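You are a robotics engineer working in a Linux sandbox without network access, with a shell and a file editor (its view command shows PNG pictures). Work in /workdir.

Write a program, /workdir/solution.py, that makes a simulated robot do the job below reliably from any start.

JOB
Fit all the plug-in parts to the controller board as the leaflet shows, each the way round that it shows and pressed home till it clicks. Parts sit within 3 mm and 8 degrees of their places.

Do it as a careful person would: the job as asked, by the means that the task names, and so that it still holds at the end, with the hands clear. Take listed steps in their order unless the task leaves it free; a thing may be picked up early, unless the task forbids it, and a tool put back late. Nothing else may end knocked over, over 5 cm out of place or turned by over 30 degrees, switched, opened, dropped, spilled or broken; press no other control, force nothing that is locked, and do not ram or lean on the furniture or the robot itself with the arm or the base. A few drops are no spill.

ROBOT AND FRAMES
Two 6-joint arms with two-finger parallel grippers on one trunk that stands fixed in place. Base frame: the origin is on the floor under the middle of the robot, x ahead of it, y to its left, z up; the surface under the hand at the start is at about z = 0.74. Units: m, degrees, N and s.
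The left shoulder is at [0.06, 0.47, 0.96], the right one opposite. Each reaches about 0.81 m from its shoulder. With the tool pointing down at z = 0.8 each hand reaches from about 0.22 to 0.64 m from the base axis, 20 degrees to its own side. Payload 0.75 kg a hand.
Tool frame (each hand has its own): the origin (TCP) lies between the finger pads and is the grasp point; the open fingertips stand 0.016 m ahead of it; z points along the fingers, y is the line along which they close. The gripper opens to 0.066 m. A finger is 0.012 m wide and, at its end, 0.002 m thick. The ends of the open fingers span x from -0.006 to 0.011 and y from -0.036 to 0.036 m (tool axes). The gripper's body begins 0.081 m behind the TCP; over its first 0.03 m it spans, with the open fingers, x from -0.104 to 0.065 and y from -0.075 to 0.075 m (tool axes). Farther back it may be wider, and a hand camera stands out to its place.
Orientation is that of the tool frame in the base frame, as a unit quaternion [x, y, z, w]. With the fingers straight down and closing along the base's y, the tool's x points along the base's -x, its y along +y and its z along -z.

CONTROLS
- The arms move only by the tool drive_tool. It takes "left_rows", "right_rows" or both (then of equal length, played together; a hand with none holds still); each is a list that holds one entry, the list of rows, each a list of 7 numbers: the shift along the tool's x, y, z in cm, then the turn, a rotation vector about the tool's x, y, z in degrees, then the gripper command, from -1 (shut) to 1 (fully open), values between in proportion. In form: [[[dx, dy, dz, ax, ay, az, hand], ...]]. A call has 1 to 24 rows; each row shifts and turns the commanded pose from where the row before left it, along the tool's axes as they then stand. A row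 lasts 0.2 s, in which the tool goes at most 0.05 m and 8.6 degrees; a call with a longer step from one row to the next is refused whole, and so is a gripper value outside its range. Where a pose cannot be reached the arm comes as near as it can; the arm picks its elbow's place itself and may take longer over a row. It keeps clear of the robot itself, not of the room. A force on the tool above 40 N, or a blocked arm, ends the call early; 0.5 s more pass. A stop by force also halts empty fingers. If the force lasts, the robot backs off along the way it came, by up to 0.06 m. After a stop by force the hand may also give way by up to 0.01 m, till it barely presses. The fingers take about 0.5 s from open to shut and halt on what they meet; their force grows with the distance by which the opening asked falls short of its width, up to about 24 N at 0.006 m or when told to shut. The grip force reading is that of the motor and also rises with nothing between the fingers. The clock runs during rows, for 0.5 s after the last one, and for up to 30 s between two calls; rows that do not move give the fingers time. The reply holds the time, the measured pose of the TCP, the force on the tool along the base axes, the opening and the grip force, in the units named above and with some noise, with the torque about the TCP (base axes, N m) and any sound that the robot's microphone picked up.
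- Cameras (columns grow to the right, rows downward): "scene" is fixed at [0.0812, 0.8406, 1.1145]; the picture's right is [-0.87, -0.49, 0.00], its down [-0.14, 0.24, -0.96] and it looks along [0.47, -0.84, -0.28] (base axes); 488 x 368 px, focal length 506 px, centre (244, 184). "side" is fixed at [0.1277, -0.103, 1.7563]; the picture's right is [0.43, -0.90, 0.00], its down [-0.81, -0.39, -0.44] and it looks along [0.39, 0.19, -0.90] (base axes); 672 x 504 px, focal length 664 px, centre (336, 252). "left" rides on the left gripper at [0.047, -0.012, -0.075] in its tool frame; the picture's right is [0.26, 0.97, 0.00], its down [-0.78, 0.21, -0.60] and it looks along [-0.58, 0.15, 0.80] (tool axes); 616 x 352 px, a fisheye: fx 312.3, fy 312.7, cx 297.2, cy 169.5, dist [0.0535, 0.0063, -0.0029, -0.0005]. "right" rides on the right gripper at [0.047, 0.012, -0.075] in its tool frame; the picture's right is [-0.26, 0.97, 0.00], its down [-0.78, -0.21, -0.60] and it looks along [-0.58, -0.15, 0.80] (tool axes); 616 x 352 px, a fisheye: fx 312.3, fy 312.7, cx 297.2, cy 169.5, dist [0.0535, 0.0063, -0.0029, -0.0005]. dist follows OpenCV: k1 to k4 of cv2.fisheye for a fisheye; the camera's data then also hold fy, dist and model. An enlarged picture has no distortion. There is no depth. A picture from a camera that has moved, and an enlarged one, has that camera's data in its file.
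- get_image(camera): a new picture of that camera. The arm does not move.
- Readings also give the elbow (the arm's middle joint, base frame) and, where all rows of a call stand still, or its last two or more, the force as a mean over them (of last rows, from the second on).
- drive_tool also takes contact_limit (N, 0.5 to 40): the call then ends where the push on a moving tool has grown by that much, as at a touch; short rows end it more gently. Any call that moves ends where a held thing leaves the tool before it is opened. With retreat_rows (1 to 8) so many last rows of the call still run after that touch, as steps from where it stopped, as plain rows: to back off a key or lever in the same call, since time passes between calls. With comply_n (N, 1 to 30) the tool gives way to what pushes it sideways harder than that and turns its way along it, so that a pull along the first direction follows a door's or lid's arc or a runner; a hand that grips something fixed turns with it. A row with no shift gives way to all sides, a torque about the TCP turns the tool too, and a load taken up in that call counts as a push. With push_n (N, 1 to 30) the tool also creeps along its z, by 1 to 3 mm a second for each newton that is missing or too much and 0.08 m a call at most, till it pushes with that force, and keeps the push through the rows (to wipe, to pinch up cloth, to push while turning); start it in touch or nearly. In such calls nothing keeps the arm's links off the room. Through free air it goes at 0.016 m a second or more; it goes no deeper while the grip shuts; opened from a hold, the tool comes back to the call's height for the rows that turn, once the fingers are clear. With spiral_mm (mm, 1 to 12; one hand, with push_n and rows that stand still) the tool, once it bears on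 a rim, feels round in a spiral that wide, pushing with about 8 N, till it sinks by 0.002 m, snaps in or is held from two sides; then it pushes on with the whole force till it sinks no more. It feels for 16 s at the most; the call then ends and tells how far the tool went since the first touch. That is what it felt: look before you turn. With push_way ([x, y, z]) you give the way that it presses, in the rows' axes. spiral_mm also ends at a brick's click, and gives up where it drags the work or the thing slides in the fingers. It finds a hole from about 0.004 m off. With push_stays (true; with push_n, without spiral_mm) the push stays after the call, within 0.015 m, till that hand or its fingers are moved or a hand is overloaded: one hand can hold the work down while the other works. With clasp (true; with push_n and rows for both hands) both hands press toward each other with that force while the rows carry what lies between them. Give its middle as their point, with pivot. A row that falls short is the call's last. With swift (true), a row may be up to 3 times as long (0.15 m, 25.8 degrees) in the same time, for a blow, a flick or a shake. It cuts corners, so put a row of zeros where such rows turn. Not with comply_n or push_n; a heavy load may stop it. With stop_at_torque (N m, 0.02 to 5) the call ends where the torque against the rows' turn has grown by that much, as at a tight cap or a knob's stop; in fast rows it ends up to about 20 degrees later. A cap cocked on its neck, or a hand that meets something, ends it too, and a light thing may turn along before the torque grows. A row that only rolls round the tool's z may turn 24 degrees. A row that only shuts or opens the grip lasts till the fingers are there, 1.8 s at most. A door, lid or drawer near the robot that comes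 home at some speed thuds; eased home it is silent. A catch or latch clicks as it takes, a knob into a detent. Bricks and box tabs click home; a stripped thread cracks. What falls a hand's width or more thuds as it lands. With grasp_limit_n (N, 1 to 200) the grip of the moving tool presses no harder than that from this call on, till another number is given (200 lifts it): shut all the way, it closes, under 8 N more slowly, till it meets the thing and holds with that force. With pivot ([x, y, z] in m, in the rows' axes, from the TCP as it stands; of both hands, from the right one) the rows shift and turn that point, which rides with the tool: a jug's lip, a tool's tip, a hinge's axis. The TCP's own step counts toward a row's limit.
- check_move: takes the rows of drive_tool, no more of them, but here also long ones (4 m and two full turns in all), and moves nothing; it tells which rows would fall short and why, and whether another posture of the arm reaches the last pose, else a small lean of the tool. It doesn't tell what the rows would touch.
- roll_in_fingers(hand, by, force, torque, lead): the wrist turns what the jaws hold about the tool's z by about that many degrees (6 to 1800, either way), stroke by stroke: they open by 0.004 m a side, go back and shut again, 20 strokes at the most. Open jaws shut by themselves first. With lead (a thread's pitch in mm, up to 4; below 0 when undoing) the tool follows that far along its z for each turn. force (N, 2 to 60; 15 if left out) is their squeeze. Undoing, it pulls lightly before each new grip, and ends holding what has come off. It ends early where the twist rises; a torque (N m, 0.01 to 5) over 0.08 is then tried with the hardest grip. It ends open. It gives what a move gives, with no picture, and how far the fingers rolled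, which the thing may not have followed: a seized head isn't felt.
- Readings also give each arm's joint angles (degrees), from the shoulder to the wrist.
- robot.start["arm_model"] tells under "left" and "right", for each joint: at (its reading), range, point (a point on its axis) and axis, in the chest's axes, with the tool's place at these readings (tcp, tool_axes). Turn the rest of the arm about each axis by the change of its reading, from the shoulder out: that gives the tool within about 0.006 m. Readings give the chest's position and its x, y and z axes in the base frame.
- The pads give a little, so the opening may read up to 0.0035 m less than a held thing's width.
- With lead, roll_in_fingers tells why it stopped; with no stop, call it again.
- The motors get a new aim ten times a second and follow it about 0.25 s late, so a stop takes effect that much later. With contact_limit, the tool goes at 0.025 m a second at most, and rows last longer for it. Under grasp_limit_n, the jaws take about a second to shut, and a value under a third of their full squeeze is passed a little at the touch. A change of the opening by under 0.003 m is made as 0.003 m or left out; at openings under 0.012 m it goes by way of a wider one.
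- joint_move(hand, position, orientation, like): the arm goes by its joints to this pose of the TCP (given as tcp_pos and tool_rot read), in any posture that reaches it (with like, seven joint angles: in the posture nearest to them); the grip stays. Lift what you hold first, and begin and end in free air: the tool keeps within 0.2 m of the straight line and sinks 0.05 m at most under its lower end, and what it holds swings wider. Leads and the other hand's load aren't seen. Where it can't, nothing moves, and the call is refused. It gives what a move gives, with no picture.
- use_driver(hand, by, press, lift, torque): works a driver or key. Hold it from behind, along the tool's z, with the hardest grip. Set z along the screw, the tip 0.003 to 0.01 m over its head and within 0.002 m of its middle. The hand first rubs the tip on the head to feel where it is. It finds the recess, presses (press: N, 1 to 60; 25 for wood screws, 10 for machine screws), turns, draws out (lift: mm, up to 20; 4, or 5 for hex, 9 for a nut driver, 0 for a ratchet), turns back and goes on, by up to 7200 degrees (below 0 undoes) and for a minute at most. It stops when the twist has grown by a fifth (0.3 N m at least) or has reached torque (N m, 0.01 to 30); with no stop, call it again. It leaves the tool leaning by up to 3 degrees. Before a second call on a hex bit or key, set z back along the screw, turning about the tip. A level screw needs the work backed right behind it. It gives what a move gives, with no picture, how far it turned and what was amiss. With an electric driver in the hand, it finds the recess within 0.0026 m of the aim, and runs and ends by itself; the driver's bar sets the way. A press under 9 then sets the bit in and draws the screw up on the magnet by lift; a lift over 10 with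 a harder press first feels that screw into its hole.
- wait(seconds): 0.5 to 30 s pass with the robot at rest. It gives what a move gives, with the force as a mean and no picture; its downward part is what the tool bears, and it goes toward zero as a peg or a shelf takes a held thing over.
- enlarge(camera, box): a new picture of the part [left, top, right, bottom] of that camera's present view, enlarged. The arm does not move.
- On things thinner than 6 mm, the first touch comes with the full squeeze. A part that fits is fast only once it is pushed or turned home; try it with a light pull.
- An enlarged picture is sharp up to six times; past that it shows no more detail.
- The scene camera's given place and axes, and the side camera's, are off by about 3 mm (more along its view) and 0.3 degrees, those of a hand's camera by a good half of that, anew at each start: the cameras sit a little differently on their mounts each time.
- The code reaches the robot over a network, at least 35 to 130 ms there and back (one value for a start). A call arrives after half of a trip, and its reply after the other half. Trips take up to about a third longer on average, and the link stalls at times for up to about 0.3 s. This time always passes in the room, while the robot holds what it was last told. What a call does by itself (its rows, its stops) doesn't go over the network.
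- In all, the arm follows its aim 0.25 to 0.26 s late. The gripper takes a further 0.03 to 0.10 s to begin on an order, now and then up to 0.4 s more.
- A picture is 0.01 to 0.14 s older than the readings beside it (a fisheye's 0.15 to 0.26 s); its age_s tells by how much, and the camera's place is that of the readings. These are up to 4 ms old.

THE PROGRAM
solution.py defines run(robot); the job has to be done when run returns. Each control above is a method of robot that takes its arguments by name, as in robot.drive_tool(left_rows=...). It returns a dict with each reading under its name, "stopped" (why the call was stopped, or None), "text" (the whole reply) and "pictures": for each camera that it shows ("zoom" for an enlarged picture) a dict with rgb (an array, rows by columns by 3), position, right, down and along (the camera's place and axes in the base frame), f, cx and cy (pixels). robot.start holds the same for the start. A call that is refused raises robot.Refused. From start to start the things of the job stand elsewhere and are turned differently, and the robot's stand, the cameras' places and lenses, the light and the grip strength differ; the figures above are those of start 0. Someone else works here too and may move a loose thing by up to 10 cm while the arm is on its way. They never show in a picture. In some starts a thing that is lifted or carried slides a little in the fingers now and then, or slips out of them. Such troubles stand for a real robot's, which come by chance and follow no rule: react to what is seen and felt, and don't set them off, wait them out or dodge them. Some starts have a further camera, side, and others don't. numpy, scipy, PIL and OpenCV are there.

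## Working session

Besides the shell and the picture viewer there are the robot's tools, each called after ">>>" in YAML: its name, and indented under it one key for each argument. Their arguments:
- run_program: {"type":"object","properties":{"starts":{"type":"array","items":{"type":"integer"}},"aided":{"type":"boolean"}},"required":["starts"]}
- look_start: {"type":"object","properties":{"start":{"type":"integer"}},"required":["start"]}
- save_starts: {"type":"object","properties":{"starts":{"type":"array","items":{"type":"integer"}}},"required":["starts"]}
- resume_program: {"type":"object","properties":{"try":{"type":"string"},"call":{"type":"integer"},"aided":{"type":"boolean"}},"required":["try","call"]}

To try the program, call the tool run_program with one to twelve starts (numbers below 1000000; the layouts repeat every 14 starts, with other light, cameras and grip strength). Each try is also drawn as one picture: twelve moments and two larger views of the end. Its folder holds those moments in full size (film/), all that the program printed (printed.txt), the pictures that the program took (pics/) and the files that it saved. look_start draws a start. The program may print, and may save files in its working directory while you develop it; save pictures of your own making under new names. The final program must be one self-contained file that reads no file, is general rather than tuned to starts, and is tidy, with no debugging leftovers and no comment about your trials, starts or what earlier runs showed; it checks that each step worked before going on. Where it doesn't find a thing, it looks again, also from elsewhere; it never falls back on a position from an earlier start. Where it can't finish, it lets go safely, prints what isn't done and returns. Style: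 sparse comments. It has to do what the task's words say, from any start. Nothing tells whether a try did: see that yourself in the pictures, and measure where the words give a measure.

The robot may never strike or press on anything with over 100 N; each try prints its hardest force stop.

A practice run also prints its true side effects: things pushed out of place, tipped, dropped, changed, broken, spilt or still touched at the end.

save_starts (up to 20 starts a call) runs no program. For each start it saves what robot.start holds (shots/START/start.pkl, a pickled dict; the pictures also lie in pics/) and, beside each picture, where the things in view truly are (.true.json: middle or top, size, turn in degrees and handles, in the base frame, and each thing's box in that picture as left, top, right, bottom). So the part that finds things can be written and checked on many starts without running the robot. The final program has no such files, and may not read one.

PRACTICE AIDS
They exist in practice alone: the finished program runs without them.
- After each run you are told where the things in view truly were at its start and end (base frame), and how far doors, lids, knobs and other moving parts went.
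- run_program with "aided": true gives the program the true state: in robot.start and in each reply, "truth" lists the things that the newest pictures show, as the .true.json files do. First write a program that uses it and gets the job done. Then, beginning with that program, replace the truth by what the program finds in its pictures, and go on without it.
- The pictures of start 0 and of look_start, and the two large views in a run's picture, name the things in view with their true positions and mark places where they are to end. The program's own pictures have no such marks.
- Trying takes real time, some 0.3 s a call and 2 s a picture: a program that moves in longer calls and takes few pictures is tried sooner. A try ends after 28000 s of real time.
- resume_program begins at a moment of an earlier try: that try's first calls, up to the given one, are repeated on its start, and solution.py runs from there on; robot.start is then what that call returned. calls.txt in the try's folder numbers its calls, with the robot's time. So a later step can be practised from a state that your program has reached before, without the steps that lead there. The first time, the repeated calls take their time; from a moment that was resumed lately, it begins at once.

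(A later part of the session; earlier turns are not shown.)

```bash
cd /workdir; cat src/job.py
```

```text
# ---------------------------------------------------------------- the job

class Job(Workplace):
    PATIENCE = 14

    def __init__(self, robot):
        super().__init__(robot)
        self.place = self.route = None
        self.holder = self.held = self.span = None
        self.strikes, self.luck = 0, np.random.default_rng(0)

    @property
    def shape(self):
        return SHAPES[self.place.kind]

    @property
    def part(self):
        return self.holder.pose @ self.held

    def tool_for(self, pose, rise=0.0):
        return shifted(pose @ inv(self.held), rise * Z)

    def hold(self, arm, pose):
        self.holder, self.held = arm, inv(arm.pose) @ pose
        arm.load = apply(self.held, self.shape.hull)

    def let_go(self, arm, opening):
        arm.work_jaws(opening)
        arm.load = arm.load[:0]
        if arm is self.holder:
            self.holder = None

    def close_on(self, arm, pose, width):
        arm.work_jaws(0)
        arm.play([arm.aim])
        note('grip', width * 1e3, arm.width * 1e3)
        if not -0.0045 < arm.width - width < 0.003 or arm.width < 0.001:
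            arm.work_jaws(opened(width))
            raise Setback('the fingers did not close on it')
        self.hold(arm, arm.pose @ squared_up(self.place.kind, inv(arm.pose) @ pose))
        self.span, self.strikes = width, 0

    def see_held(self, views, others=()):
        """Measure how the part lies in the fingers; False if the pictures don't tell."""
        seen = locate_held(views, self.place.kind, self.holder.pose, self.held, self.hands() + list(others))
        pose = self.place.nearest(seen.pose, self.part)
        trace('held', views, [(self.shape, pose)], seen.edges, seen.score, int(seen.evidence), rel(self.part, pose), 'w', self.holder.width * 1e3, prior=self.part, part=self.place.kind, hands=[(a.pose, a.width, a.side) for a in self.arms], board=self.cal.board, holder=self.arms.index(self.holder), filled=[k for k, p in enumerate(self.places) if p.filled])
        if seen.score > 0.4:
            self.hold(self.holder, pose)
        return seen.score > 0.4

    def glance(self):
        return self.see_held([self.holder.look(apply(self.part, self.shape.middle), 0.034)])

    def whims(self):
        """After failures, other grasps get their chance."""
        groups = self.route.grasps.group
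        return self.luck.random(groups.max() + 1)[groups] * min(self.place.failures, 4) * 0.6

    def choose_pick(self, seen, shadow):
        """The arm, the part's turn, the grasp and the jaws' width for the cheapest way from where the part lies to its place."""
        route, g, turns, whims, options = self.route, self.route.grasps, self.place.turns, self.whims(), []
        for wary, thorough, enough in ((True, False, 3), (False, False, 3.5), (True, True, 5), (False, True, np.inf)):
            heights = self.with_board(self.chart.heights(wary, shadow))
            if 'fuse' in seen.kind and seen.pose[2, 2] > 0.9 and seen.middle[2] < MAT_TOP + 0.02:
                heights.add_shape(SHAPES['stand'], shifted(seen.pose, -0.002 * Z))
            for arm in self.arms:
                costs = route.costs(arm, seen.pose @ turns, g.tools, opened(g.width), heights)
                cost, i = route.first_grasp(arm, costs.min(0) + whims, thorough)
                options.append((cost + 1.5 * (not wary), arm, turns[costs[:, i].argmin()], g.tools[i], g.width[i]))
            best = min(options, key=lambda o: o[0])
            note('pick', *['%s %.1f' % (o[1].name, o[0]) for o in options[-2:]])
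            if best[0] < enough + 0.5 * self.place.failures:
                return best[1:]
        raise Setback('no way to take it')

    def pick(self, seen):
        shadow = self.chart.shadow(seen)
        arm, turn, grasp, width = self.choose_pick(seen, shadow)
        seen.pose = seen.pose @ turn
        tool = seen.pose @ grasp
        up = unit(Z - tool[2, 1] * tool[:3, 1])
        note('grasp', arm.name, width * 1e3, 'tilt', np.arccos(-tool[2, 2]) / RAD, 'in part', np.arccos(-grasp[2, 2]) / RAD, 'up', f1(seen.pose[2, :3]), 'q', f1(arm.chain.ik(tool) / RAD))
        self.hints = [seen.middle]
        arm.set_jaws(opened(width, 0.022))
        self.go_alone(arm, shifted(tool, 0.04 * Z - 0.01 * tool[:3, 2]))
        arm.line(shifted(tool, 0.024 * up), 0.01, 2)
        view = arm.look(seen.middle, 0.04)
        again = Sighting([view], seen.kind, seen.pose, across(seen.middle - view.eye, 0.002, 0.15), self.hands() + seen.others).refined()
        trace('hover', view, [(self.shape, again.pose)], again.edges, again.score, rel(seen.pose, again.pose))
        if again.score < 0.55 * seen.score and self.place.failures % 3 < 2:
            raise Setback('it is no longer there')
        pose = self.place.nearest(again.pose, seen.pose) if again.score > 0.55 * seen.score else seen.pose
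        tool = pose @ grasp
        arm.set_jaws(opened(width))
        arm.line(shifted(tool, 0.014 * up), 0.005, 2)
        arm.line(shifted(tool, 0.0007 * up), 0.004, 2)
        miss = arm.settle(tool, 0.001)
        note('settled', miss * 1e3, rel(tool, arm.pose))
        if miss > 0.003:
            raise Setback('the fingers did not get to it')
        self.close_on(arm, pose, width)
        arm.line(shifted(arm.pose, 0.045 * Z), 0.008, 2)
        if arm.pose[2, 3] < tool[2, 3] + 0.015 or not self.glance():
            arm.line(tool, 0.008, 2)
            self.let_go(arm, opened(width))
            raise Setback('it did not come up as it should')
        self.chart.merit[shadow], self.hints = 0, []
        self.take_stock()

    def hand_over(self, pose, grasp, width):
        giver, taker = self.holder, self.other(self.holder)
        self.go_alone(giver, pose)
        giver.settle(pose, 0.003, 1)
        expected = self.part
        taker.set_jaws(opened(width))
        self.travel(taker, taker.chain.ik(expected @ grasp @ frame(None, -0.06 * Z)))
        taker.line(expected @ grasp @ frame(None, -0.028 * Z), 0.01, 2)
        views = [arm.look(apply(expected, self.shape.middle), 0.04) for arm in (giver, taker)]
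        if not self.see_held(views):
            raise Setback('it cannot be made out in the fingers')
        part, (off, turned) = self.part, gap(expected, self.part)
        if off > 0.006 or turned > 12 * RAD:
            taker.line(taker.pose @ frame(None, -0.04 * Z))
            return
        middle = apply(part, self.shape.middle)
        again = Sighting(views[1:], self.place.kind, part, across(middle - views[1].eye, 0.001, 0.15), self.hands(), (1, 1, 0), 400)
        note('offer', again.score, rel(part, again.pose))
        part = again.pose if again.score > 0.5 else part
        taker.line(part @ grasp @ frame(None, -0.01 * Z), 0.005, 1)
        taker.line(part @ grasp, 0.004, 2)
        miss = taker.settle(part @ grasp, 0.001)
        note('settled', miss * 1e3, rel(part @ grasp, taker.pose))
        giver_opening = opened(self.span, 0.006)
        self.close_on(taker, part, width)
        self.let_go(giver, giver_opening)
        giver.line(giver.pose @ frame(None, -0.06 * Z), 0.008)
        self.park(giver)
        taker.play([taker.aim])
        self.glance()

    def bring(self):
        """Take the held part on toward its place: into it, into the other hand, or to a stop on the table."""
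        route, place = self.route, self.place
        for passes in range(5):
            state = self.holder, self.held, self.span
            direct, turn = route.seat_for(*state)
            direct -= place.regrips
            note('direct', self.holder.name, direct)
            if direct > 3.5:
                (stop, pose), (over, plan) = route.stop_for(*state), route.handover(*state, self.whims())
                note('stop', stop, 'across', over)
                if over < min(direct, stop) and passes < 3:
                    self.hand_over(*plan)
                    continue
                if stop < direct or direct == np.inf:
                    place.regrips += 1
                    return self.put_down(pose if stop < np.inf else None)
            if self.insert(self.seat(place) @ turn):
                return
        raise Setback('it does not lie well in the fingers')

    def post_watcher(self):
        """Bring the free hand's camera to where it sees the held part across the holder's line of sight."""
        point = apply(self.part, self.shape.middle)
        own, others = unit(point - apply(self.holder.pose, self.holder.eye)), self.fixtures()
        others = [(hand_shape(self.span, self.holder.side), self.holder.pose)] + others[:1] + \
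            [(shape, T) for shape, T in others[1:] if np.linalg.norm(T[:3, 3] - point) < 0.07]
        pts = apply(self.part, self.shape.middle + np.stack(combinations(*np.outer(self.shape.size, [-0.5, 0, 0.5])), 1))

        def ray_cost(rays):
            bins, index = np.unique(np.round(rays * 6), axis=0, return_inverse=True)
            hidden = np.array([1 - in_sight(point - 0.18 * unit(ray), pts, others).mean() for ray in bins])
            return 6 * hidden[index.ravel()] + 5 * (rays @ own) ** 2 + ((np.arcsin(-rays[:, 2]) / RAD - 40) / 25) ** 2

        self.take_viewpoint(self.other(self.holder), point, 0.15, ray_cost)

    def gauge(self):
        """Measure the held part against the board, with both cameras."""
        point = apply(self.part, self.shape.middle * [1, 1, 0]) - 0.004 * Z
        views = [arm.look(point, 0.047) for arm in (self.holder, self.other(self.holder))]
        self.tie(views, self.hands() + self.fixtures()[1:] + [(self.shape, self.part)])
        if not self.see_held(views, self.fixtures()):
            raise Setback('it cannot be made out in the fingers')

    def lie(self, pose):
        """How a part lies to its seat: its foot's distance from the seat's upright, its height, tilt and turn (degrees)."""
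        T = inv(self.seat(self.place))
        T = self.place.nearest(T @ pose, np.eye(4))
        turn = rotvec(T) / RAD
        return np.hypot(*T[:2, 3]), T[2, 3], np.hypot(*turn[:2]), abs(turn[2])

    def has_entered(self, pose):
        off, height, tilt, turn = self.lie(pose)
        highest = height + np.sin(tilt * RAD) * 0.4 * self.shape.size[:2].max()
        return off < 0.0014 and highest < max(self.place.depth - 0.0008, 0.003) and tilt < 9 and turn < 5

    def land(self, seat, aside, bias):
        """Set the part on the socket's rim and drag it outward under a light push; gives the push, if it sank or stands true."""
        arm, depth = self.holder, self.place.depth
        above = shifted(self.tool_for(seat, depth + 0.0017), aside)
        arm.come_down(above, (above @ self.held)[:3, 3], bias)
        press = Press(arm, self.part[:3, 3], seat[:3, 3])
        press.bias = press.ways[0] * (press.ways[0] @ bias[:3])
        for k in range(5):
            press.step(7, aside, 0.5 * (k > 0))
            outward, sideways, _ = press.ways @ press.off(aside)
            if press.clicked or press.miss[2] < depth - 0.0022 or press.miss[2] < depth + 0.0016 and np.hypot(outward, sideways) < 0.00048:
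                return press
            if press.stopped or abs(sideways) > 0.0006 or outward > 0.0006:
                break
        arm.ease()
        return None

    def drive_in(self, seat, aside, firm):
        """Bring the part's foot into the socket and push it home; True if it clicked."""
        bias = np.zeros(6)
        press = next(filter(None, (self.land(seat, aside, bias) for _ in range(4))), None)
        if press is None:
            return False
        for force in (11, 15, 19, 23, 27, 30):
            caught = force > firm and press.miss[2] > max(self.place.depth - 0.0021, 0.0028)
            if press.clicked or press.stopped or press.miss[2] < -0.002 or caught:
                break
            press.step(force, aside * (force < 15))
        self.holder.ease()
        return press.clicked

    def insert(self, seat):
        """Put the held part into its socket and let go. False if it turns out to lie otherwise in the fingers than planned."""
        arm, place = self.holder, self.place
        self.go_alone(arm, self.tool_for(seat, place.depth + 0.04))
        note('insert', arm.name, 'tilt', np.arccos(-arm.pose[2, 2]) / RAD, 'q', f1(arm.chain.ik(seat @ inv(self.held)) / RAD))
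        arm.line(self.tool_for(seat, place.depth + 0.013), 0.01, 2)
        self.post_watcher()
        for attempt in range(4):
            before = self.held
            self.gauge()
            off, turned = gap(before, self.held)
            if turned > 40 * RAD or not self.route.fits(arm, seat, self.held, self.span):
                arm.line(shifted(arm.pose, 0.03 * Z))
                return False
            if off < 0.004 and turned < 8 * RAD:
                tries = min(attempt + place.failures, 2)
                place.clicked = self.drive_in(seat, self.luck.normal(0, 0.0002 * tries, 3) * (X + Y), 15 + 2 * tries)
                if not place.clicked:
                    self.gauge()
                note('after', place.clicked, rel(seat, self.part))
                if place.clicked or self.has_entered(self.part):
                    return self.release()
                arm.line(shifted(arm.pose, 0.008 * Z), 0.004, 0)
            arm.line(self.tool_for(seat, place.depth + 0.01), 0.005, 2)
        raise Setback('it does not go in')

    def release(self):
        arm, place = self.holder, self.place
        self.let_go(arm, opened(self.span, 0.005))
        place.filled, place.pokes = True, 0
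        arm.line(shifted(arm.pose, 0.035 * Z), 0.008, 2)
        self.take_stock()
        if place.clicked:
            view = self.other(arm).look(apply(self.seat(place), self.shape.middle), 0.047)
            self.register(view, self.hands() + self.fixtures()[1:])
            place.done = self.sits(place, view)
        self.park(self.other(arm))
        return True

    def sits(self, place, view):
        """Whether the picture shows the part at its seat."""
        seat = shifted(self.seat(place), 0.0004 * Z)
        seen = Sighting([view], place.kind, seat, across(seat[:3, 3] - view.eye, 0.001, 0.3), self.hands() + self.fixtures(place), (2, 1, 0), 300)
        trace('sits', view, [(SHAPES[place.kind], seen.pose)], seen.edges, seen.score, rel(seat, seen.pose))
        return seen.edges > 0.35 and gap(seat, seen.pose)[0] < 0.0015

    def examine(self):
        """A sighting of the part that was left at the place, from three sides, if it is there."""
        place, seat = self.place, self.seat(self.place)
        point, others = apply(seat, self.shape.middle), self.fixtures(place)
        views = self.look_aslant(point, 30 * place.pokes) + [self.look_at(point, 0.14, 0.05, 10)]
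        self.tie(views, self.fixtures()[1:])
        seen = best_of([Sighting(views, place.kind, shifted(seat, h * Z), loose(0.002, 6), others) for h in (0, 0.003, 0.006)], 2)
        trace('examine', views, [(self.shape, seen.pose)], seen.edges, seen.score, rel(seat, seen.pose))
        return seen if seen.score > 0.55 else self.identify(views, place.kind, point + 0.003 * Z, others)

    def poke(self, seen):
        """Press the part home with the shut fingertips."""
        top, home = apply(self.place.nearest(seen.pose, self.seat(self.place)), self.place.top), apply(self.seat(self.place), self.place.top)
        arm, tool = pressing_pose(self.arms, home, self.heights)
        note('poke', arm.name, 'tilt', np.arccos(-tool[2, 2]) / RAD, 'q', f1(arm.chain.ik(tool) / RAD))
        start = shifted(tool, top - home + 0.004 * Z)
        arm.set_jaws(0)
        self.go_alone(arm, shifted(start, 0.03 * Z))
        arm.line(start, 0.008, 2)
        arm.settle(start, 0.001, 2)
        press = Press(arm, apply(arm.pose @ inv(tool), home), home)
        press.step(7, (top - home) * (X + Y), 0)
        for force in (11, 15, 19, 23, 27, 30, 33, 36, 50)[:7 + self.place.pokes]:
            if press.clicked or press.stopped or np.linalg.norm(press.off()) > 0.006:
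                break
            press.step(force)
        arm.ease()
        arm.line(shifted(arm.pose, 0.035 * Z), 0.01)
        self.place.clicked |= press.clicked
        self.place.pokes += 1

    def finish(self):
        """See to a part that was left at its place: press it home, or take it up again."""
        place, seen = self.place, self.examine()
        if seen:
            off, height, tilt, turn = self.lie(seen.pose)
            near = max(off, abs(height)) / 0.001, max(tilt, turn) / 3
            if place.clicked and max(near) < 2.6 or place.pokes > 2 and max(near) < 1.2:
                place.done = True
                return
            if self.has_entered(seen.pose) and place.pokes < 3:
                self.poke(seen)
                return
        place.filled = place.clicked = False
        place.failures += 1
        place.trouble = 'it did not stay straight in its socket'
        self.take_stock()
        self.route = Route(self.arms, place, self.cal.board, self.heights)
        if seen:
            self.pick(seen)
        else:
            self.search_board(place.kind)

    def free_spot(self):
        """A pose for the held part on a free spot of the mat, whichever way up."""
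        arm, hull = self.holder, apply(self.held, self.shape.hull)
        x, y, aside, tilt, roll = combinations(np.arange(-0.09, 0.06, 0.03), np.arange(0.05, 0.33, 0.03) * arm.side,
                                               np.arange(-90, 91, 45) * RAD, np.arange(0, 50, 15) * RAD, np.arange(0, 360, 45) * RAD)
        axes, spots = pointing(aside - 0.5 * arm.side, tilt, roll), apply(self.chart.mat, np.stack([x, y, 0 * x], 1))
        lowest = (axes[:, 2] @ np.concatenate([hull, finger_points(0.04) + 0.002 * Z]).T).min(1)
        tools = frame(axes, spots - np.outer(lowest, Z))
        cost = pose_costs(arm, tools, opened(self.span), self.heights) - 2 * (axes @ self.held[:3, 2])[:, 2]
        return tools[np.argmin(cost + 100 * (self.heights.at(spots, 30) - MAT_TOP))] @ self.held

    def put_down(self, pose=None):
        arm, pose = self.holder, self.free_spot() if pose is None else pose
        self.go_alone(arm, self.tool_for(pose, 0.035))
        before = self.held
        if self.glance() and gap(before, self.held)[1] > 10 * RAD:
            pose = self.free_spot()
            self.go_alone(arm, self.tool_for(pose, 0.035))
        arm.line(self.tool_for(pose, 0.006), 0.008, 2)
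        arm.line(self.tool_for(pose, -0.0015), 0.002, 2)
        note('down', rel(pose, self.part))
        arm.ease()
        if self.part[2, 3] > pose[2, 3] + 0.01:
            raise Setback('it could not be put down')
        self.hints = [apply(self.part, self.shape.middle)]
        self.let_go(arm, opened(self.span))
        arm.line(shifted(arm.pose, 0.04 * Z), 0.008)

    def recover(self):
        """After a setback: take the push off, get clear, and look for the part if it has left the fingers."""
        fell = None
        self.strikes += 1
        for arm in sorted(self.arms, key=lambda arm: arm is self.holder):
            arm.ease()
            if arm is self.holder and arm.width < 0.4 * self.span:
                fell = np.r_[self.part[:2, 3], MAT_TOP]
                self.let_go(arm, opened(self.span))
            if np.abs(arm.q - arm.home).max() > 8 * RAD:
                way = -arm.pose[:3, 2] if self.holder is self.other(arm) else Z
                arm.play(arm.straight(arm.pose, shifted(arm.pose, 0.05 * way), 0.008))
        self.park(self.came_last)
        if self.board_lost:
            self.check_board()
        if fell is not None:
            note('FELL', f1(fell * 1e3))
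            self.scan(fell)
            self.take_stock()
            if np.linalg.norm(fell - self.cal.board[:3, 3]) < 0.22:
                self.search_board(self.place.kind)

    def advance(self):
        if self.place.filled:
            return self.finish()
        self.route = Route(self.arms, self.place, self.cal.board, self.heights)
        if self.holder is None:
            self.pick(self.find(self.place.kind))
        if self.strikes > 1:
            return self.put_down()
        return self.bring()

    def fill(self, place):
        self.place, self.hints, shaken = place, [], False
        place.failures = place.regrips = 0
        while not place.done and place.failures + place.regrips < self.PATIENCE:
            try:
                if shaken:
                    self.recover()
                shaken = False
                self.advance()
            except Setback as trouble:
                note('SETBACK', trouble)
                place.trouble, shaken = str(trouble), True
                place.failures += self.PATIENCE if isinstance(trouble, Missing) else 1
        if shaken:
            self.recover()
        if self.holder:
            self.put_down()

    def review(self):
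        """Look the board over once more; a part that isn't seen at its seat no longer counts as done."""
        unseen = [place for place in self.places if place.done]
        for turn in (-40, 40):
            for x in (-0.065, 0, 0.065):
                point = apply(self.cal.board, [x, 0.005, 0.03])
                if any(abs(place.seat[0, 3] - x) < 0.035 for place in unseen):
                    view = self.look_at(point, 0.18, 0.08, 20, turn)
                    if self.register(view, self.fixtures()[1:]):
                        unseen = [place for place in unseen if abs(place.seat[0, 3] - x) > 0.05 or not self.sits(place, view)]
        for place in unseen:
            note('UNSEEN', self.places.index(place), place.kind)
            place.done = False

    def fill_all(self):
        for place in self.places:
            if not place.done and (place.under is None or place.under.done):
                note('=====', place.kind, 'cpu', time.process_time(), 'MB', MB())
                self.fill(place)

    def work(self):
        self.get_bearings()
        self.fill_all()
        self.review()
        self.fill_all()
        for arm in self.arms:
            self.park(arm)


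def run(robot):
    job = Job(robot)
    try:
        job.work()
    except Setback as trouble:
        print('Stopped:', trouble)
    for place in job.places:
        if not place.done:
            print('Not done: %s (%s)' % (place.kind, place.trouble))
```

```bash
cd /workdir; cat src/plan.py src/models.py
```

```text
# ---------------------------------------------------------------- room for the hand

class Heights:
    """How high things stand over each mm of the table."""
    ORIGIN, CELLS = np.array([0.08, -0.7]), np.array([920, 1450])
    TRUNK_FRONT, TRUNK_TOP = 0.168, 0.92

    def __init__(self, z):
        self.z = z + np.zeros(self.CELLS, np.float32)
        self.z[:self.cells(self.TRUNK_FRONT * X)[0]] = self.TRUNK_TOP
        self.grown = {0: self.z}

    @classmethod
    def cells(cls, pts):
        c = np.clip((pts[..., :2] - cls.ORIGIN) * 1000 + 0.5, 0, cls.CELLS - 1).astype(np.int32)
        return c[..., 0], c[..., 1]

    def add_block(self, outline, top):
        i, j = self.cells(outline)
        patch = self.z[i.min():i.max() + 1, j.min():j.max() + 1]
        mask = cv2.fillConvexPoly(np.zeros(patch.shape, np.uint8), cv2.convexHull(np.stack([j - j.min(), i - i.min()], 1)), 1)
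        np.maximum(patch, mask * np.float32(top), out=patch)

    def add_shape(self, shape, T):
        for i in np.flatnonzero(np.sort(shape.hi - shape.lo)[:, 0] > 5e-4):
            pts = apply(T, shape.corners(i))
            self.add_block(pts, pts[:, 2].max())

    def at(self, pts, margin=0):
        if margin not in self.grown:
            self.grown[margin] = cv2.dilate(self.z, np.ones((2 * margin + 1,) * 2, np.uint8))
        return self.grown[margin][self.cells(pts)]

    def room(self, pts, margin=0):
        return (pts[..., 2] - self.at(pts, margin)).min(-1)

    def squeeze(self, tools, width, side):
        """A cost for how tight each tool pose is (inf: it touches)."""
        fingers, body = apply(tools, finger_points(width)), apply(tools, body_points_of(side))
        near, wide = self.room(fingers), self.room(body, 4)
        cost = 0.5 * ramp(1 - near / 0.002) + 0.6 * ramp(-self.room(fingers, 2) / 0.002) + 0.2 * ramp(-self.room(fingers, 4) / 0.002)
        cost += 1.2 * ramp(1 - self.room(body, 8) / 0.012)
        return np.where((near > 0.0003) & (wide > 0.002), cost, np.inf)


# ---------------------------------------------------------------- grasps

class Pinch:
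    """One way to pinch a block (mm): by two faces, or by two opposite upright edges."""

    def __init__(self, angle, width, spots, heights, cost):
        self.axes, self.width, self.cost, self.spots = rz(angle), width / 1000, cost, np.array(spots) / 1000
        self.middle = Z * np.mean(heights) / 1000
        along, z = combinations(self.spots, np.linspace(*heights, int(np.ptp(heights)) // 2 + 2) / 1000)
        touched = np.outer(along, self.axes[:, 1]) + np.outer(z, Z)
        self.touched = (touched, touched * [-1, -1, 1])
        aside = (0,) if self.spots.max() < 0.009 else np.array([0, -1, 1]) * (self.spots.max() - 0.006)
        flip, lean, depth, aside = combinations((0, np.pi), np.arange(0, 360, 4) * RAD, np.arange(-6, 8, 1.5) / 1000, aside)
        tools = frame(rz(angle - np.pi / 2), self.middle) @ frame(ry(np.pi - lean) @ rz(flip), np.outer(aside, X)) @ \
            frame(None, np.outer(depth, Z) - TIP)
        bite = self.bite(tools)
        self.fullest = bite.max()
        good = bite > 0.12 * self.fullest
        self.tools, self.likeness = tools[good], np.stack([flip, lean // (15 * RAD), aside, depth // 0.004], 1)[good]

    def bite(self, tools):
        """How much of what is to be touched lies well on the pads, for tool poses in the part's axes."""
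        shares = []
        for touched in self.touched:
            pts = apply(inv(tools), touched)
            x0, x1, _, _ = section(pts[..., 2])
            depth = TIP[2] - pts[..., 2]
            edge = np.min([depth, pts[..., 0] - x0, x1 - pts[..., 0]], 0)
            shares.append((ramp(edge / 0.003 + 0.15) * ramp((0.017 - depth) / 0.01)).mean(-1))
        return np.minimum(*shares)

    def weakness(self, tools):
        off_centre = np.abs(apply(tools, TIP - 0.003 * Z) @ self.axes[:, 1])
        return self.cost + 2.5 * ramp(1 - self.bite(tools) / (0.7 * self.fullest)) ** 2 + 1.5 * ramp((off_centre - 0.002) / 0.015)


def pinches(sx, sy, heights, edge_cost):
    found = [Pinch(a, w, np.linspace(-n / 2, n / 2, int(n) // 2 + 1), heights, 1.0 * (n < 6)) for a, w, n in ((0, sx, sy), (np.pi / 2, sy, sx))]
    half, slant = np.hypot(sx, sy) / 2 - 0.25, np.arctan2(sy, sx)
    for skew in np.array([0, -9, 9, -18, 18]) * RAD:
        if half * abs(np.sin(skew)) < 4.2 and 12 * RAD < slant + skew < 78 * RAD:
            found += [Pinch(s * (slant + skew), 2 * half * np.cos(skew), [-s * half * np.sin(skew)], heights, edge_cost + 12 * skew ** 2)
                      for s in (1, -1)]
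    return found


BLOCKS = {'driver': (23, 30, (9.5, 11.1), 2.0), 'processor': (51.7, 23, (9.5, 11.1), 2.5), 'regulator': (23, 25, (9.5, 11.1), 2.0),
          'heat sink': (14, 14, (3, 16.7), 1.2), 'relay': (22, 16, (8, 28), 1.2), 'plug': (22, 12, (8, 20), 1.2),
          'fuse': (19, 5, (7.7, 18.5), 2.0)}


def family(kind):
    return kind if kind in BLOCKS else kind.split()[-1]


class Grasps:
    """All the tool poses, in a part's axes, that hold it."""

    def __init__(self, kind):
        self.pinches = [Pinch(a, 18, [0], (1, 15), 0) for a in (0, np.pi / 2)] if kind == 'knob' else pinches(*BLOCKS[kind])
        self.tools = np.concatenate([p.tools for p in self.pinches])
        self.cost = np.concatenate([p.weakness(p.tools) for p in self.pinches])
        way = np.concatenate([[k] * len(p.tools) for k, p in enumerate(self.pinches)])
        self.width = np.array([p.width for p in self.pinches])[way]
        self.group = np.unique(np.c_[way, np.concatenate([p.likeness for p in self.pinches])], axis=0, return_inverse=True)[1].ravel()

    def pinch_of(self, tool):
        return max(self.pinches, key=lambda p: abs(tool[:3, 1] @ p.axes[:, 0]))

    def cheapest(self, cost, n):
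        """The n cheapest grasps that are unlike each other."""
        order = np.argsort(cost)[:np.isfinite(cost).sum()]
        return order[np.sort(np.unique(self.group[order], return_index=True)[1])[:n]]


grasps_of = lru_cache(1)(Grasps)


def squared_up(kind, held):
    """The pose in the tool's axes that the pads bring a part to, from near this one."""
    middle, way = SHAPES[kind].centre * Z, held[1, :3]
    axis = unit(way * (X + Y) * (np.abs(way) > 0.17 * (kind != 'knob')) + 1e-9)
    if axis @ way < np.cos(15 * RAD):
        return held
    held = held @ twist(np.r_[0, 0, 0, cross(axis, way)], middle)
    return shifted(held, -apply(held, middle)[1] * Y)


def locate_held(views, kind, tool, held, others):
    """A sighting of a part in the fingers, which may have slid or swung between the pads."""
    part, both = tool @ squared_up(kind, held), len(views) > 1
    spread = np.kron(np.eye(2), tool[:3, :3]) * np.r_[np.array([1 + 2 * both, 0.7, 1 + 2 * both]) / 1000, np.array([2, 7, 2]) * RAD]
    seen = Sighting(views, kind, part, spread, others).refined()
    if seen.score < 0.75:
        slid = [twist(np.r_[shift * tool[:3, 2], turn * RAD * tool[:3, 1]], apply(tool, TIP)) @ part
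                for shift in (0, 0.004) for turn in (0, -15, 15, -32, 32)]
        seen = seen.unless(best_of([Sighting(views, kind, T, spread, others) for T in slid], 2), 0.15)
    if both and seen.score < 0.55:
        seen = seen.unless(locate(views, kind, seen.middle, seen.middle[2], others), 0.3)
    return seen.or_turned(0.25 if kind == 'heat sink' else 0.04) if both else seen


def opened(width, by=0.009):
    return np.clip(width + by, 0.013, 0.066)


def pose_costs(arm, tools, widths, heights):
    """For each tool pose, the cost of reaching it from above with the jaws that far open."""
    tilt = np.arccos(np.clip(-tools[:, 2, 2], -1, 1)) / RAD
    cost = np.where(tilt < 66, (tilt / 55) ** 2, np.inf)
    ok = np.isfinite(cost)
    cost[ok] += arm.chain.solve(tools[ok])[1] + 0.2 * arm.chain.solve(shifted(tools[ok], 0.03 * Z))[1]
    widths = np.broadcast_to(widths, cost.shape)
    for width in np.unique(widths):
        some = np.flatnonzero(np.isfinite(cost) & (widths == width))
        for k in range(0, len(some), 400):
            cost[some[k:k + 400]] += heights.squeeze(tools[some[k:k + 400]], width, arm.side)
    return cost


def crowding(giving, giving_width, taking, taking_width):
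    """A cost for how near two hands' fingers come, for each pair of a giving and a taking grasp."""
    cost = np.full((len(giving), len(taking)), np.inf)
    tips = finger_points(0)[finger_points(0)[:, 2] > TIP[2] - 0.026]
    spread = np.outer(np.sign(tips[:, 1] + np.linspace(1e-9, -1e-9, len(tips))), Y) / 2
    for i, (tool, width) in enumerate(zip(giving, giving_width)):
        near = taking[:, :3, 2] @ tool[:3, 2]
        ok = near < 0.26
        between, widths = inv(tool) @ taking[ok], taking_width[ok, None]
        theirs = (tips + widths[..., None] * spread) @ np.swapaxes(between[:, :3, :3], 1, 2) + between[:, None, :3, 3]
        room = np.minimum(room_at_fingers(theirs, width, 0.006),
                          room_at_fingers(apply(inv(between), tips + width * spread), widths, 0.009))
        cost[i, ok] = np.where(room > 0.0015, 2.5 * ramp(1 - room / 0.005) ** 2 + np.maximum(near[ok] + 0.3, 0), np.inf)
    return cost


def meeting(giver, giver_width, taker, taker_width, between, heights):
    """The cost and the giver's tool pose of the best place for a handover; between is the taker's tool in the giver's."""
    for hand, width, other, other_width, T in ((giver, giver_width, taker, opened(taker_width), between),
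                                               (taker, taker_width, giver, opened(giver_width), inv(between))):
        steps = T @ frame(None, np.outer([0, 0.015, 0.03, 0.06], -Z))
        if min(room_at_body(apply(steps, hand_points(other_width, other.side)), hand.side).min(),
               room_at_fingers(apply(steps, body_points_of(other.side)), width).min(),
               room_at_fingers(apply(steps[1:], finger_points(other_width)), width).min() + 0.005) < 0.007:
            return np.inf, None
    x, z, azimuth, tilt, roll = combinations((0.33, 0.41), (0.85, 0.92, 1.0), np.arange(-80, 81, 20) * RAD, np.arange(10, 115, 13) * RAD,
                                             np.arange(0, 360, 20) * RAD)
    tools = frame(pointing(azimuth - giver.side * np.pi / 2, tilt, roll), np.stack([x, 0 * x, z], 1))
    cost = 6 * (z - 0.85) + 4 * (x - 0.33)
    for arm, T in ((taker, between), (giver, np.eye(4))):
        for back in (0, 0.06):
            ok = np.isfinite(cost)
            poses = tools[ok] @ T @ frame(None, -back * Z)
            cost[ok] += arm.chain.solve(poses)[1] * (0.3 if back else 1) + 0.5 * ramp(poses[:, 1, 2] * arm.side + 0.5)
    for i in np.argsort(cost)[:40]:
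        if min(heights.room(apply(tools[i] @ T, hand_points(0.04, arm.side)), 8) for arm, T in ((taker, between), (giver, np.eye(4)))) > 0.025:
            return cost[i], tools[i]
    return np.inf, None


class Route:
    """What it costs to bring a part to its place from each grasp: directly, by a stop on the table, or by the other hand."""
    STOP, HANDOVER = 2.5, 3.5

    def __init__(self, arms, place, board, heights):
        self.place, self.heights, self.grasps = place, heights, grasps_of(family(place.kind))
        self.other = dict(zip(arms, arms[::-1]))
        self.seats = board @ place.seat @ place.turns
        self.direct = {arm: self.costs(arm, self.seats, self.grasps.tools, opened(self.grasps.width, 0.005), heights).min(0) for arm in arms}

    @staticmethod
    def costs(arm, poses, tools, widths, heights):
        return np.array([pose_costs(arm, T @ tools, widths, heights) for T in poses])

    @cached_property
    def stops(self):
        """Poses to stand the part in between the arms, the cost onward from each, and each grasp's cost by way of them."""
        g, shape = self.grasps, SHAPES[self.place.kind]
        spots = np.stack(combinations(np.arange(0.29, 0.39, 0.01), np.arange(-0.2, 0.2, 0.01), TABLE), 1)
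        crowded = sum(self.heights.at(spots, margin) > TABLE + 0.001 for margin in (20, 30, 45))
        spot = spots[np.argmin(crowded + np.linalg.norm(spots - [0.35, 0, TABLE], axis=1))]
        rests = rx(np.array([90, -90] if 'fuse' in self.place.kind else [0]) * RAD)
        poses = np.array([frame(R, spot - R @ shape.middle * (X + Y) - (shape.hull @ R[2]).min() * Z)
                          for rest in rests for R in rz(np.arange(0, 360, 30) * RAD) @ rest])
        reach = {arm: self.costs(arm, poses, g.tools, opened(g.width), self.heights) for arm in self.other}
        onward = self.STOP + np.min([(reach[arm] + self.direct[arm] + g.cost).min(1) for arm in reach], 0)
        return poses, onward, {arm: (reach[arm] + onward[:, None]).min(0) for arm in reach}

    def single_handed(self, arm):
        return np.minimum(self.direct[arm], self.stops[2][arm])

    def first_grasp(self, arm, cost, thorough):
        """The cost of the whole way and the best grasp for this arm to begin it with, given the cost of taking each."""
        g = self.grasps
        cost = cost + g.cost
        total = cost + (self.single_handed(arm) if thorough else self.direct[arm])
        if thorough:
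            last = self.single_handed(self.other[arm]) + g.cost
            some, finals = g.cheapest(cost, 120), g.cheapest(last, 200)
            across = crowding(g.tools[some], g.width[some], g.tools[finals], g.width[finals]) + last[finals]
            total[some] = np.minimum(total[some], cost[some] + np.minimum(self.HANDOVER + across.min(1, initial=np.inf), 15))
        return total.min(), total.argmin()

    def seat_for(self, arm, held, width):
        """The cost and the turn of the best way to seat the part as it is held now."""
        raised = shifted(self.seats, 0.3 * self.place.depth * Z)
        costs = self.costs(arm, raised, inv(held)[None], opened(width, 0.005), self.heights)[:, 0]
        return costs.min() + self.grasps.pinch_of(inv(held)).weakness(inv(held)[None])[0], self.place.turns[costs.argmin()]

    def fits(self, arm, seat, held, width):
        tool = shifted(seat, 0.5 * self.place.depth * Z) @ inv(held)
        return pose_costs(arm, tool[None], opened(width, 0.003), self.heights)[0] < np.inf

    def stop_for(self, arm, held, width):
        """The cost and the part's pose of the best stop on the table."""
        poses, onward, _ = self.stops
        costs = pose_costs(arm, shifted(poses, 0.001 * Z) @ inv(held), opened(width), self.heights) + onward
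        return costs.min(), poses[costs.argmin()]

    def handover(self, giver, held, width, whims):
        """The cost, the giver's pose, and the taker's grasp and width of the best handover."""
        g, taker = self.grasps, self.other[giver]
        cost = crowding(inv(held)[None], [width], g.tools, g.width)[0] + g.cost + np.minimum(self.single_handed(taker), 12) + whims
        for i in g.cheapest(cost, 30):
            effort, pose = meeting(giver, width, taker, g.width[i], held @ g.tools[i], self.heights)
            if effort < 2:
                return self.HANDOVER + cost[i], (pose, g.tools[i], g.width[i])
        return np.inf, None


def pressing_pose(arms, point, heights):
    """The arm and tool pose that best bring the shut fingertips down on the point."""
    azimuth, tilt, roll = combinations(np.arange(0, 360, 15) * RAD, np.arange(5, 64, 5) * RAD, np.arange(0, 360, 30) * RAD)
    axes = pointing(azimuth, tilt, roll)
    tips = apply(frame(axes), finger_points(0)[finger_points(0)[:, 2] > TIP[2] - 0.001])
    weights = np.exp((tips[..., 2].min(1, keepdims=True) - tips[..., 2]) / 0.0004)
    touch = dot(np.swapaxes(tips, 1, 2), weights[:, None]) / weights.sum(1)[:, None]
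    tools = frame(axes, point - touch)
    options = []
    for arm in arms:
        cost = pose_costs(arm, shifted(tools, 0.0015 * Z), 0.0, heights) + ramp((arm.chain.ik(tools)[:, 1] / RAD - 60) / 10) * 3
        options.append((cost.min(), arm, tools[cost.argmin()]))
    cost, arm, tool = min(options, key=lambda o: o[0])
    if not np.isfinite(cost):
        raise Setback('no way to press on it')
    return arm, tool


# ---------------------------------------------------------------- the parts and the board (mm)

def pin_rows(n, length):
    solids = []
    for x in (9.5, -9.5):
        solids.append(box(x, 0, 6, 3.35, length, 9.5, 'black', 0.2, 0.7))
        solids += [box(x, (k - (n - 1) / 2) * 2.54, 0, 0.8, 0.8, 6, 'gold', 0, 0.25) for k in range(n)]
    return solids


def crosswise(solids):
    return [((a[1], a[0], a[2]), (b[1], b[0], b[2]), *rest) for a, b, *rest in solids]


def driver_solids(paint):
    return [box(0, 0, 9.5, 23, 30, 11.1, paint, 0.25), box(0, -2.05, 11.1, 8.9, 13.9, 13.6, 'black', 0.25),
            disc(0, 11.05, 11.1, 5.3, 14.6, 'white', 0.25)] + pin_rows(11, 27.8)


DRIVER_PAINTS = ('red', 'purple', 'blue', 'yellow')
SOLIDS = {paint + ' driver': driver_solids(paint) for paint in DRIVER_PAINTS}
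SOLIDS.update({
    'heat sink': [box(0, 0, 1.8, 14, 14, 4.8, 'metal', 0.15)] + [box(x, 0, 0, 2, 14, 1.8, 'metal', 0.15) for x in (6, -6)] +
                 [box(k * 3.18, 0, 4.8, 1.28, 14, 16.7, 'metal', 0.15) for k in range(-2, 3)],
    'processor': [box(0, 0, 9.5, 51, 23, 11.1, 'teal', 0.25), box(2.95, 0, 11.1, 9.85, 9.8, 12.3, 'black', 0.25),
                  box(-22.55, 0, 11.1, 7.4, 7.8, 14.5, 'metal', 0.4), box(16, 0, 11.1, 4.1, 4.1, 13.1, 'white', 0.25)] +
                 crosswise(pin_rows(19, 48.4)),
    'regulator': [box(0, 0, 9.5, 23, 25, 11.1, 'white', 0.25), box(0, -3.7, 11.1, 10.6, 11, 17.4, 'black', 1.2),
                  disc(0, 7.65, 11.1, 6.6, 18.5, 'metal', 0.5)] + pin_rows(9, 22.7),
    'relay': [box(0, 0, 7, 22, 16, 29, 'orange', 0.9)] + [box(x, 0, 0, 0.8, 9.4, 7, 'metal', 0.1, 0.6) for x in (7.5, -7.5)],
    'plug': [box(0, 0, 7, 22, 12, 21, 'green', 0.8), box(0, 0, 0, 19.6, 7.5, 7.8, 'green', 0.8)] +
            [box((k - 1.5) * 5.08, y, 11.1, 3, 0.04, 15.1, 'black') for k in range(4) for y in (6.02, -6.02)] +
            [disc((k - 1.5) * 5.08, 0, 21, 3.4, 21.04, 'metal') for k in range(4)],
    'knob': [disc(0, 0, 0, 18, 15.8, 'black', 0.5), disc(0, 0, -0.04, 6.4, 0, 'hole', 0, 2)],
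    'stand': [box(0, 0, 0, 30, 16, 9, 'pink', 0.3), box(0, 0, 9, 16, 2.1, 9.04, 'black')],
})
SOLIDS.update({paint + ' fuse': [box(0, 0, 7, 19, 5, 19.2, paint, 0.7)] +
               [box(x, 0, 0, 5.6, 0.7, 7, 'metal', 0.1, 0.6) for x in (4.6, -4.6)] for paint in ('red', 'blue')})
PCB = 21.6


def board_solids():
    def patch(x, y, sx, sy, paint, layer=1):
        return [box(x, y, PCB, sx, sy, PCB + 0.02 * layer, paint)]

    def socket(x, y, sx, sy, top, slot, paint='black', inside='black', weight=2):
        return [box(x, y, PCB, sx, sy, top, paint, 0.2), box(x, y, top, *slot, top + 0.04, inside, 0, weight)]

    solids = [box(0, 0, 0, 230, 155, 11.2, 'slate', 0.8, 0.3), box(0, 0, PCB - 1.6, 210, 135, PCB, 'pcb', 0.2)]
    for k, paint in enumerate(DRIVER_PAINTS):
        x = -80 + 40 * k
        solids += patch(x, 6, 29.2, 35.3, paint) + [disc(x, 17.26, PCB, 6.2, PCB + 0.04, 'white')]
        solids += socket(x, 53, 23.2, 11.3, 31.5, (20, 7.9), 'green', 'pcb', 1)
        for s in (9.5, -9.5):
            solids += socket(x + s, 6, 4.16, 29.5, 30.05, (1.4, 26.7))
    solids += patch(-66, -43, 58.1, 29.1, 'teal') + patch(-98.5, -43, 6.2, 9.3, 'white')
    solids += patch(-2, -43, 29.3, 30.4, 'white') + patch(-2, -47, 11, 11, 'black', 2) + [disc(-2, -35.5, PCB, 6.5, PCB + 0.04, 'grey')]
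    for s in (1, -1):
        solids += socket(-66, -43 + s * 9.5, 49.85, 4.16, 30.05, (46.9, 1.4))
        solids += socket(-2 + s * 9.5, -43, 4.16, 24.4, 30.05, (1.4, 21.7))
        solids += socket(84 + s * 7.5, -43, 9.4, 17.4, 32.5, (1.6, 9.5))
    for y, paint in ((50, 'red'), (10, 'blue')):
        solids += patch(84, y, 30.2, 16.3, paint) + socket(84, y, 21, 7.4, 31.5, (14.7, 1.4))
    return solids + [box(42, -43, PCB, 13.9, 13.9, 28.6, 'metal', 0.4), disc(42, -43, 28.6, 6, 40.6, 'metal', 0.6)]


SHAPES = {kind: Shape(solids) for kind, solids in SOLIDS.items()}
BOARD = Shape(board_solids())
BOARD_ROOM = Solid([box(0, 0, 0, 236, 161, 13, 'slate'), box(0, 0, 0, 214, 139, 24, 'pcb'), box(0, 0, 0, 200, 126, 55, 'pcb')])
MAT_TOP, TABLE = 0.752, 0.74


class Place:
    """Where a part goes: its pose on the board (mm), how deep it goes in, and the point to press it home by."""

    def __init__(self, kind, x, y, z, depth, top, turns=(0,), under=None):
        self.kind, self.depth, self.top, self.under = kind, depth / 1000, np.array(top) / 1000, under
        self.seat, self.turns = frame(None, np.array([x, y, z]) / 1000), frame(rz(np.array(turns) * RAD))
        self.play = np.array([0.00048, 0.0011 if under else 0.00048])
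        self.filled = self.clicked = self.done = False
        self.failures, self.regrips, self.pokes, self.trouble = 0, 0, 0, 'not begun'

    def nearest(self, pose, like):
        """Of the poses that look the same as this one, the nearest to the other."""
        if self.kind == 'knob':
            R = pose[:3, :3].T @ like[:3, :3]
            return pose @ frame(rz(np.arctan2(R[1, 0] - R[0, 1], R[0, 0] + R[1, 1])))
        return min(pose @ self.turns, key=lambda T: gap(T, like)[1])


def leaflet_places():
    """The places in the leaflet's order."""
    either = (0, 180)
    drivers = [Place(paint + ' driver', -80 + 40 * k, 6, 24.05, 6, (0, -0.5, 13.6)) for k, paint in enumerate(DRIVER_PAINTS)]
    return [*drivers,
            *(Place('heat sink', -80 + 40 * k, 3.95, 35.85, 1.8, (0, 0, 16.7), either, drivers[k]) for k in range(4)),
            Place('processor', -66, -43, 24.05, 6, (1.5, 0, 12.3)),
            Place('regulator', -2, -43, 24.05, 6, (0, -2, 17.4)),
            *(Place(paint + ' fuse', 84, y, 24.5, 7, (0, 0, 19.2), either) for paint, y in (('red', 50), ('blue', 10))),
            Place('relay', 84, -43, 25.5, 7, (0, 0, 29), either),
            *(Place('plug', -80 + 40 * k, 53, 24.5, 7, (0, 0, 21), either) for k in range(4)),
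            Place('knob', 42, -43, 28.4, 12.2, (0, 0, 15.8), range(0, 360, 20))]
```

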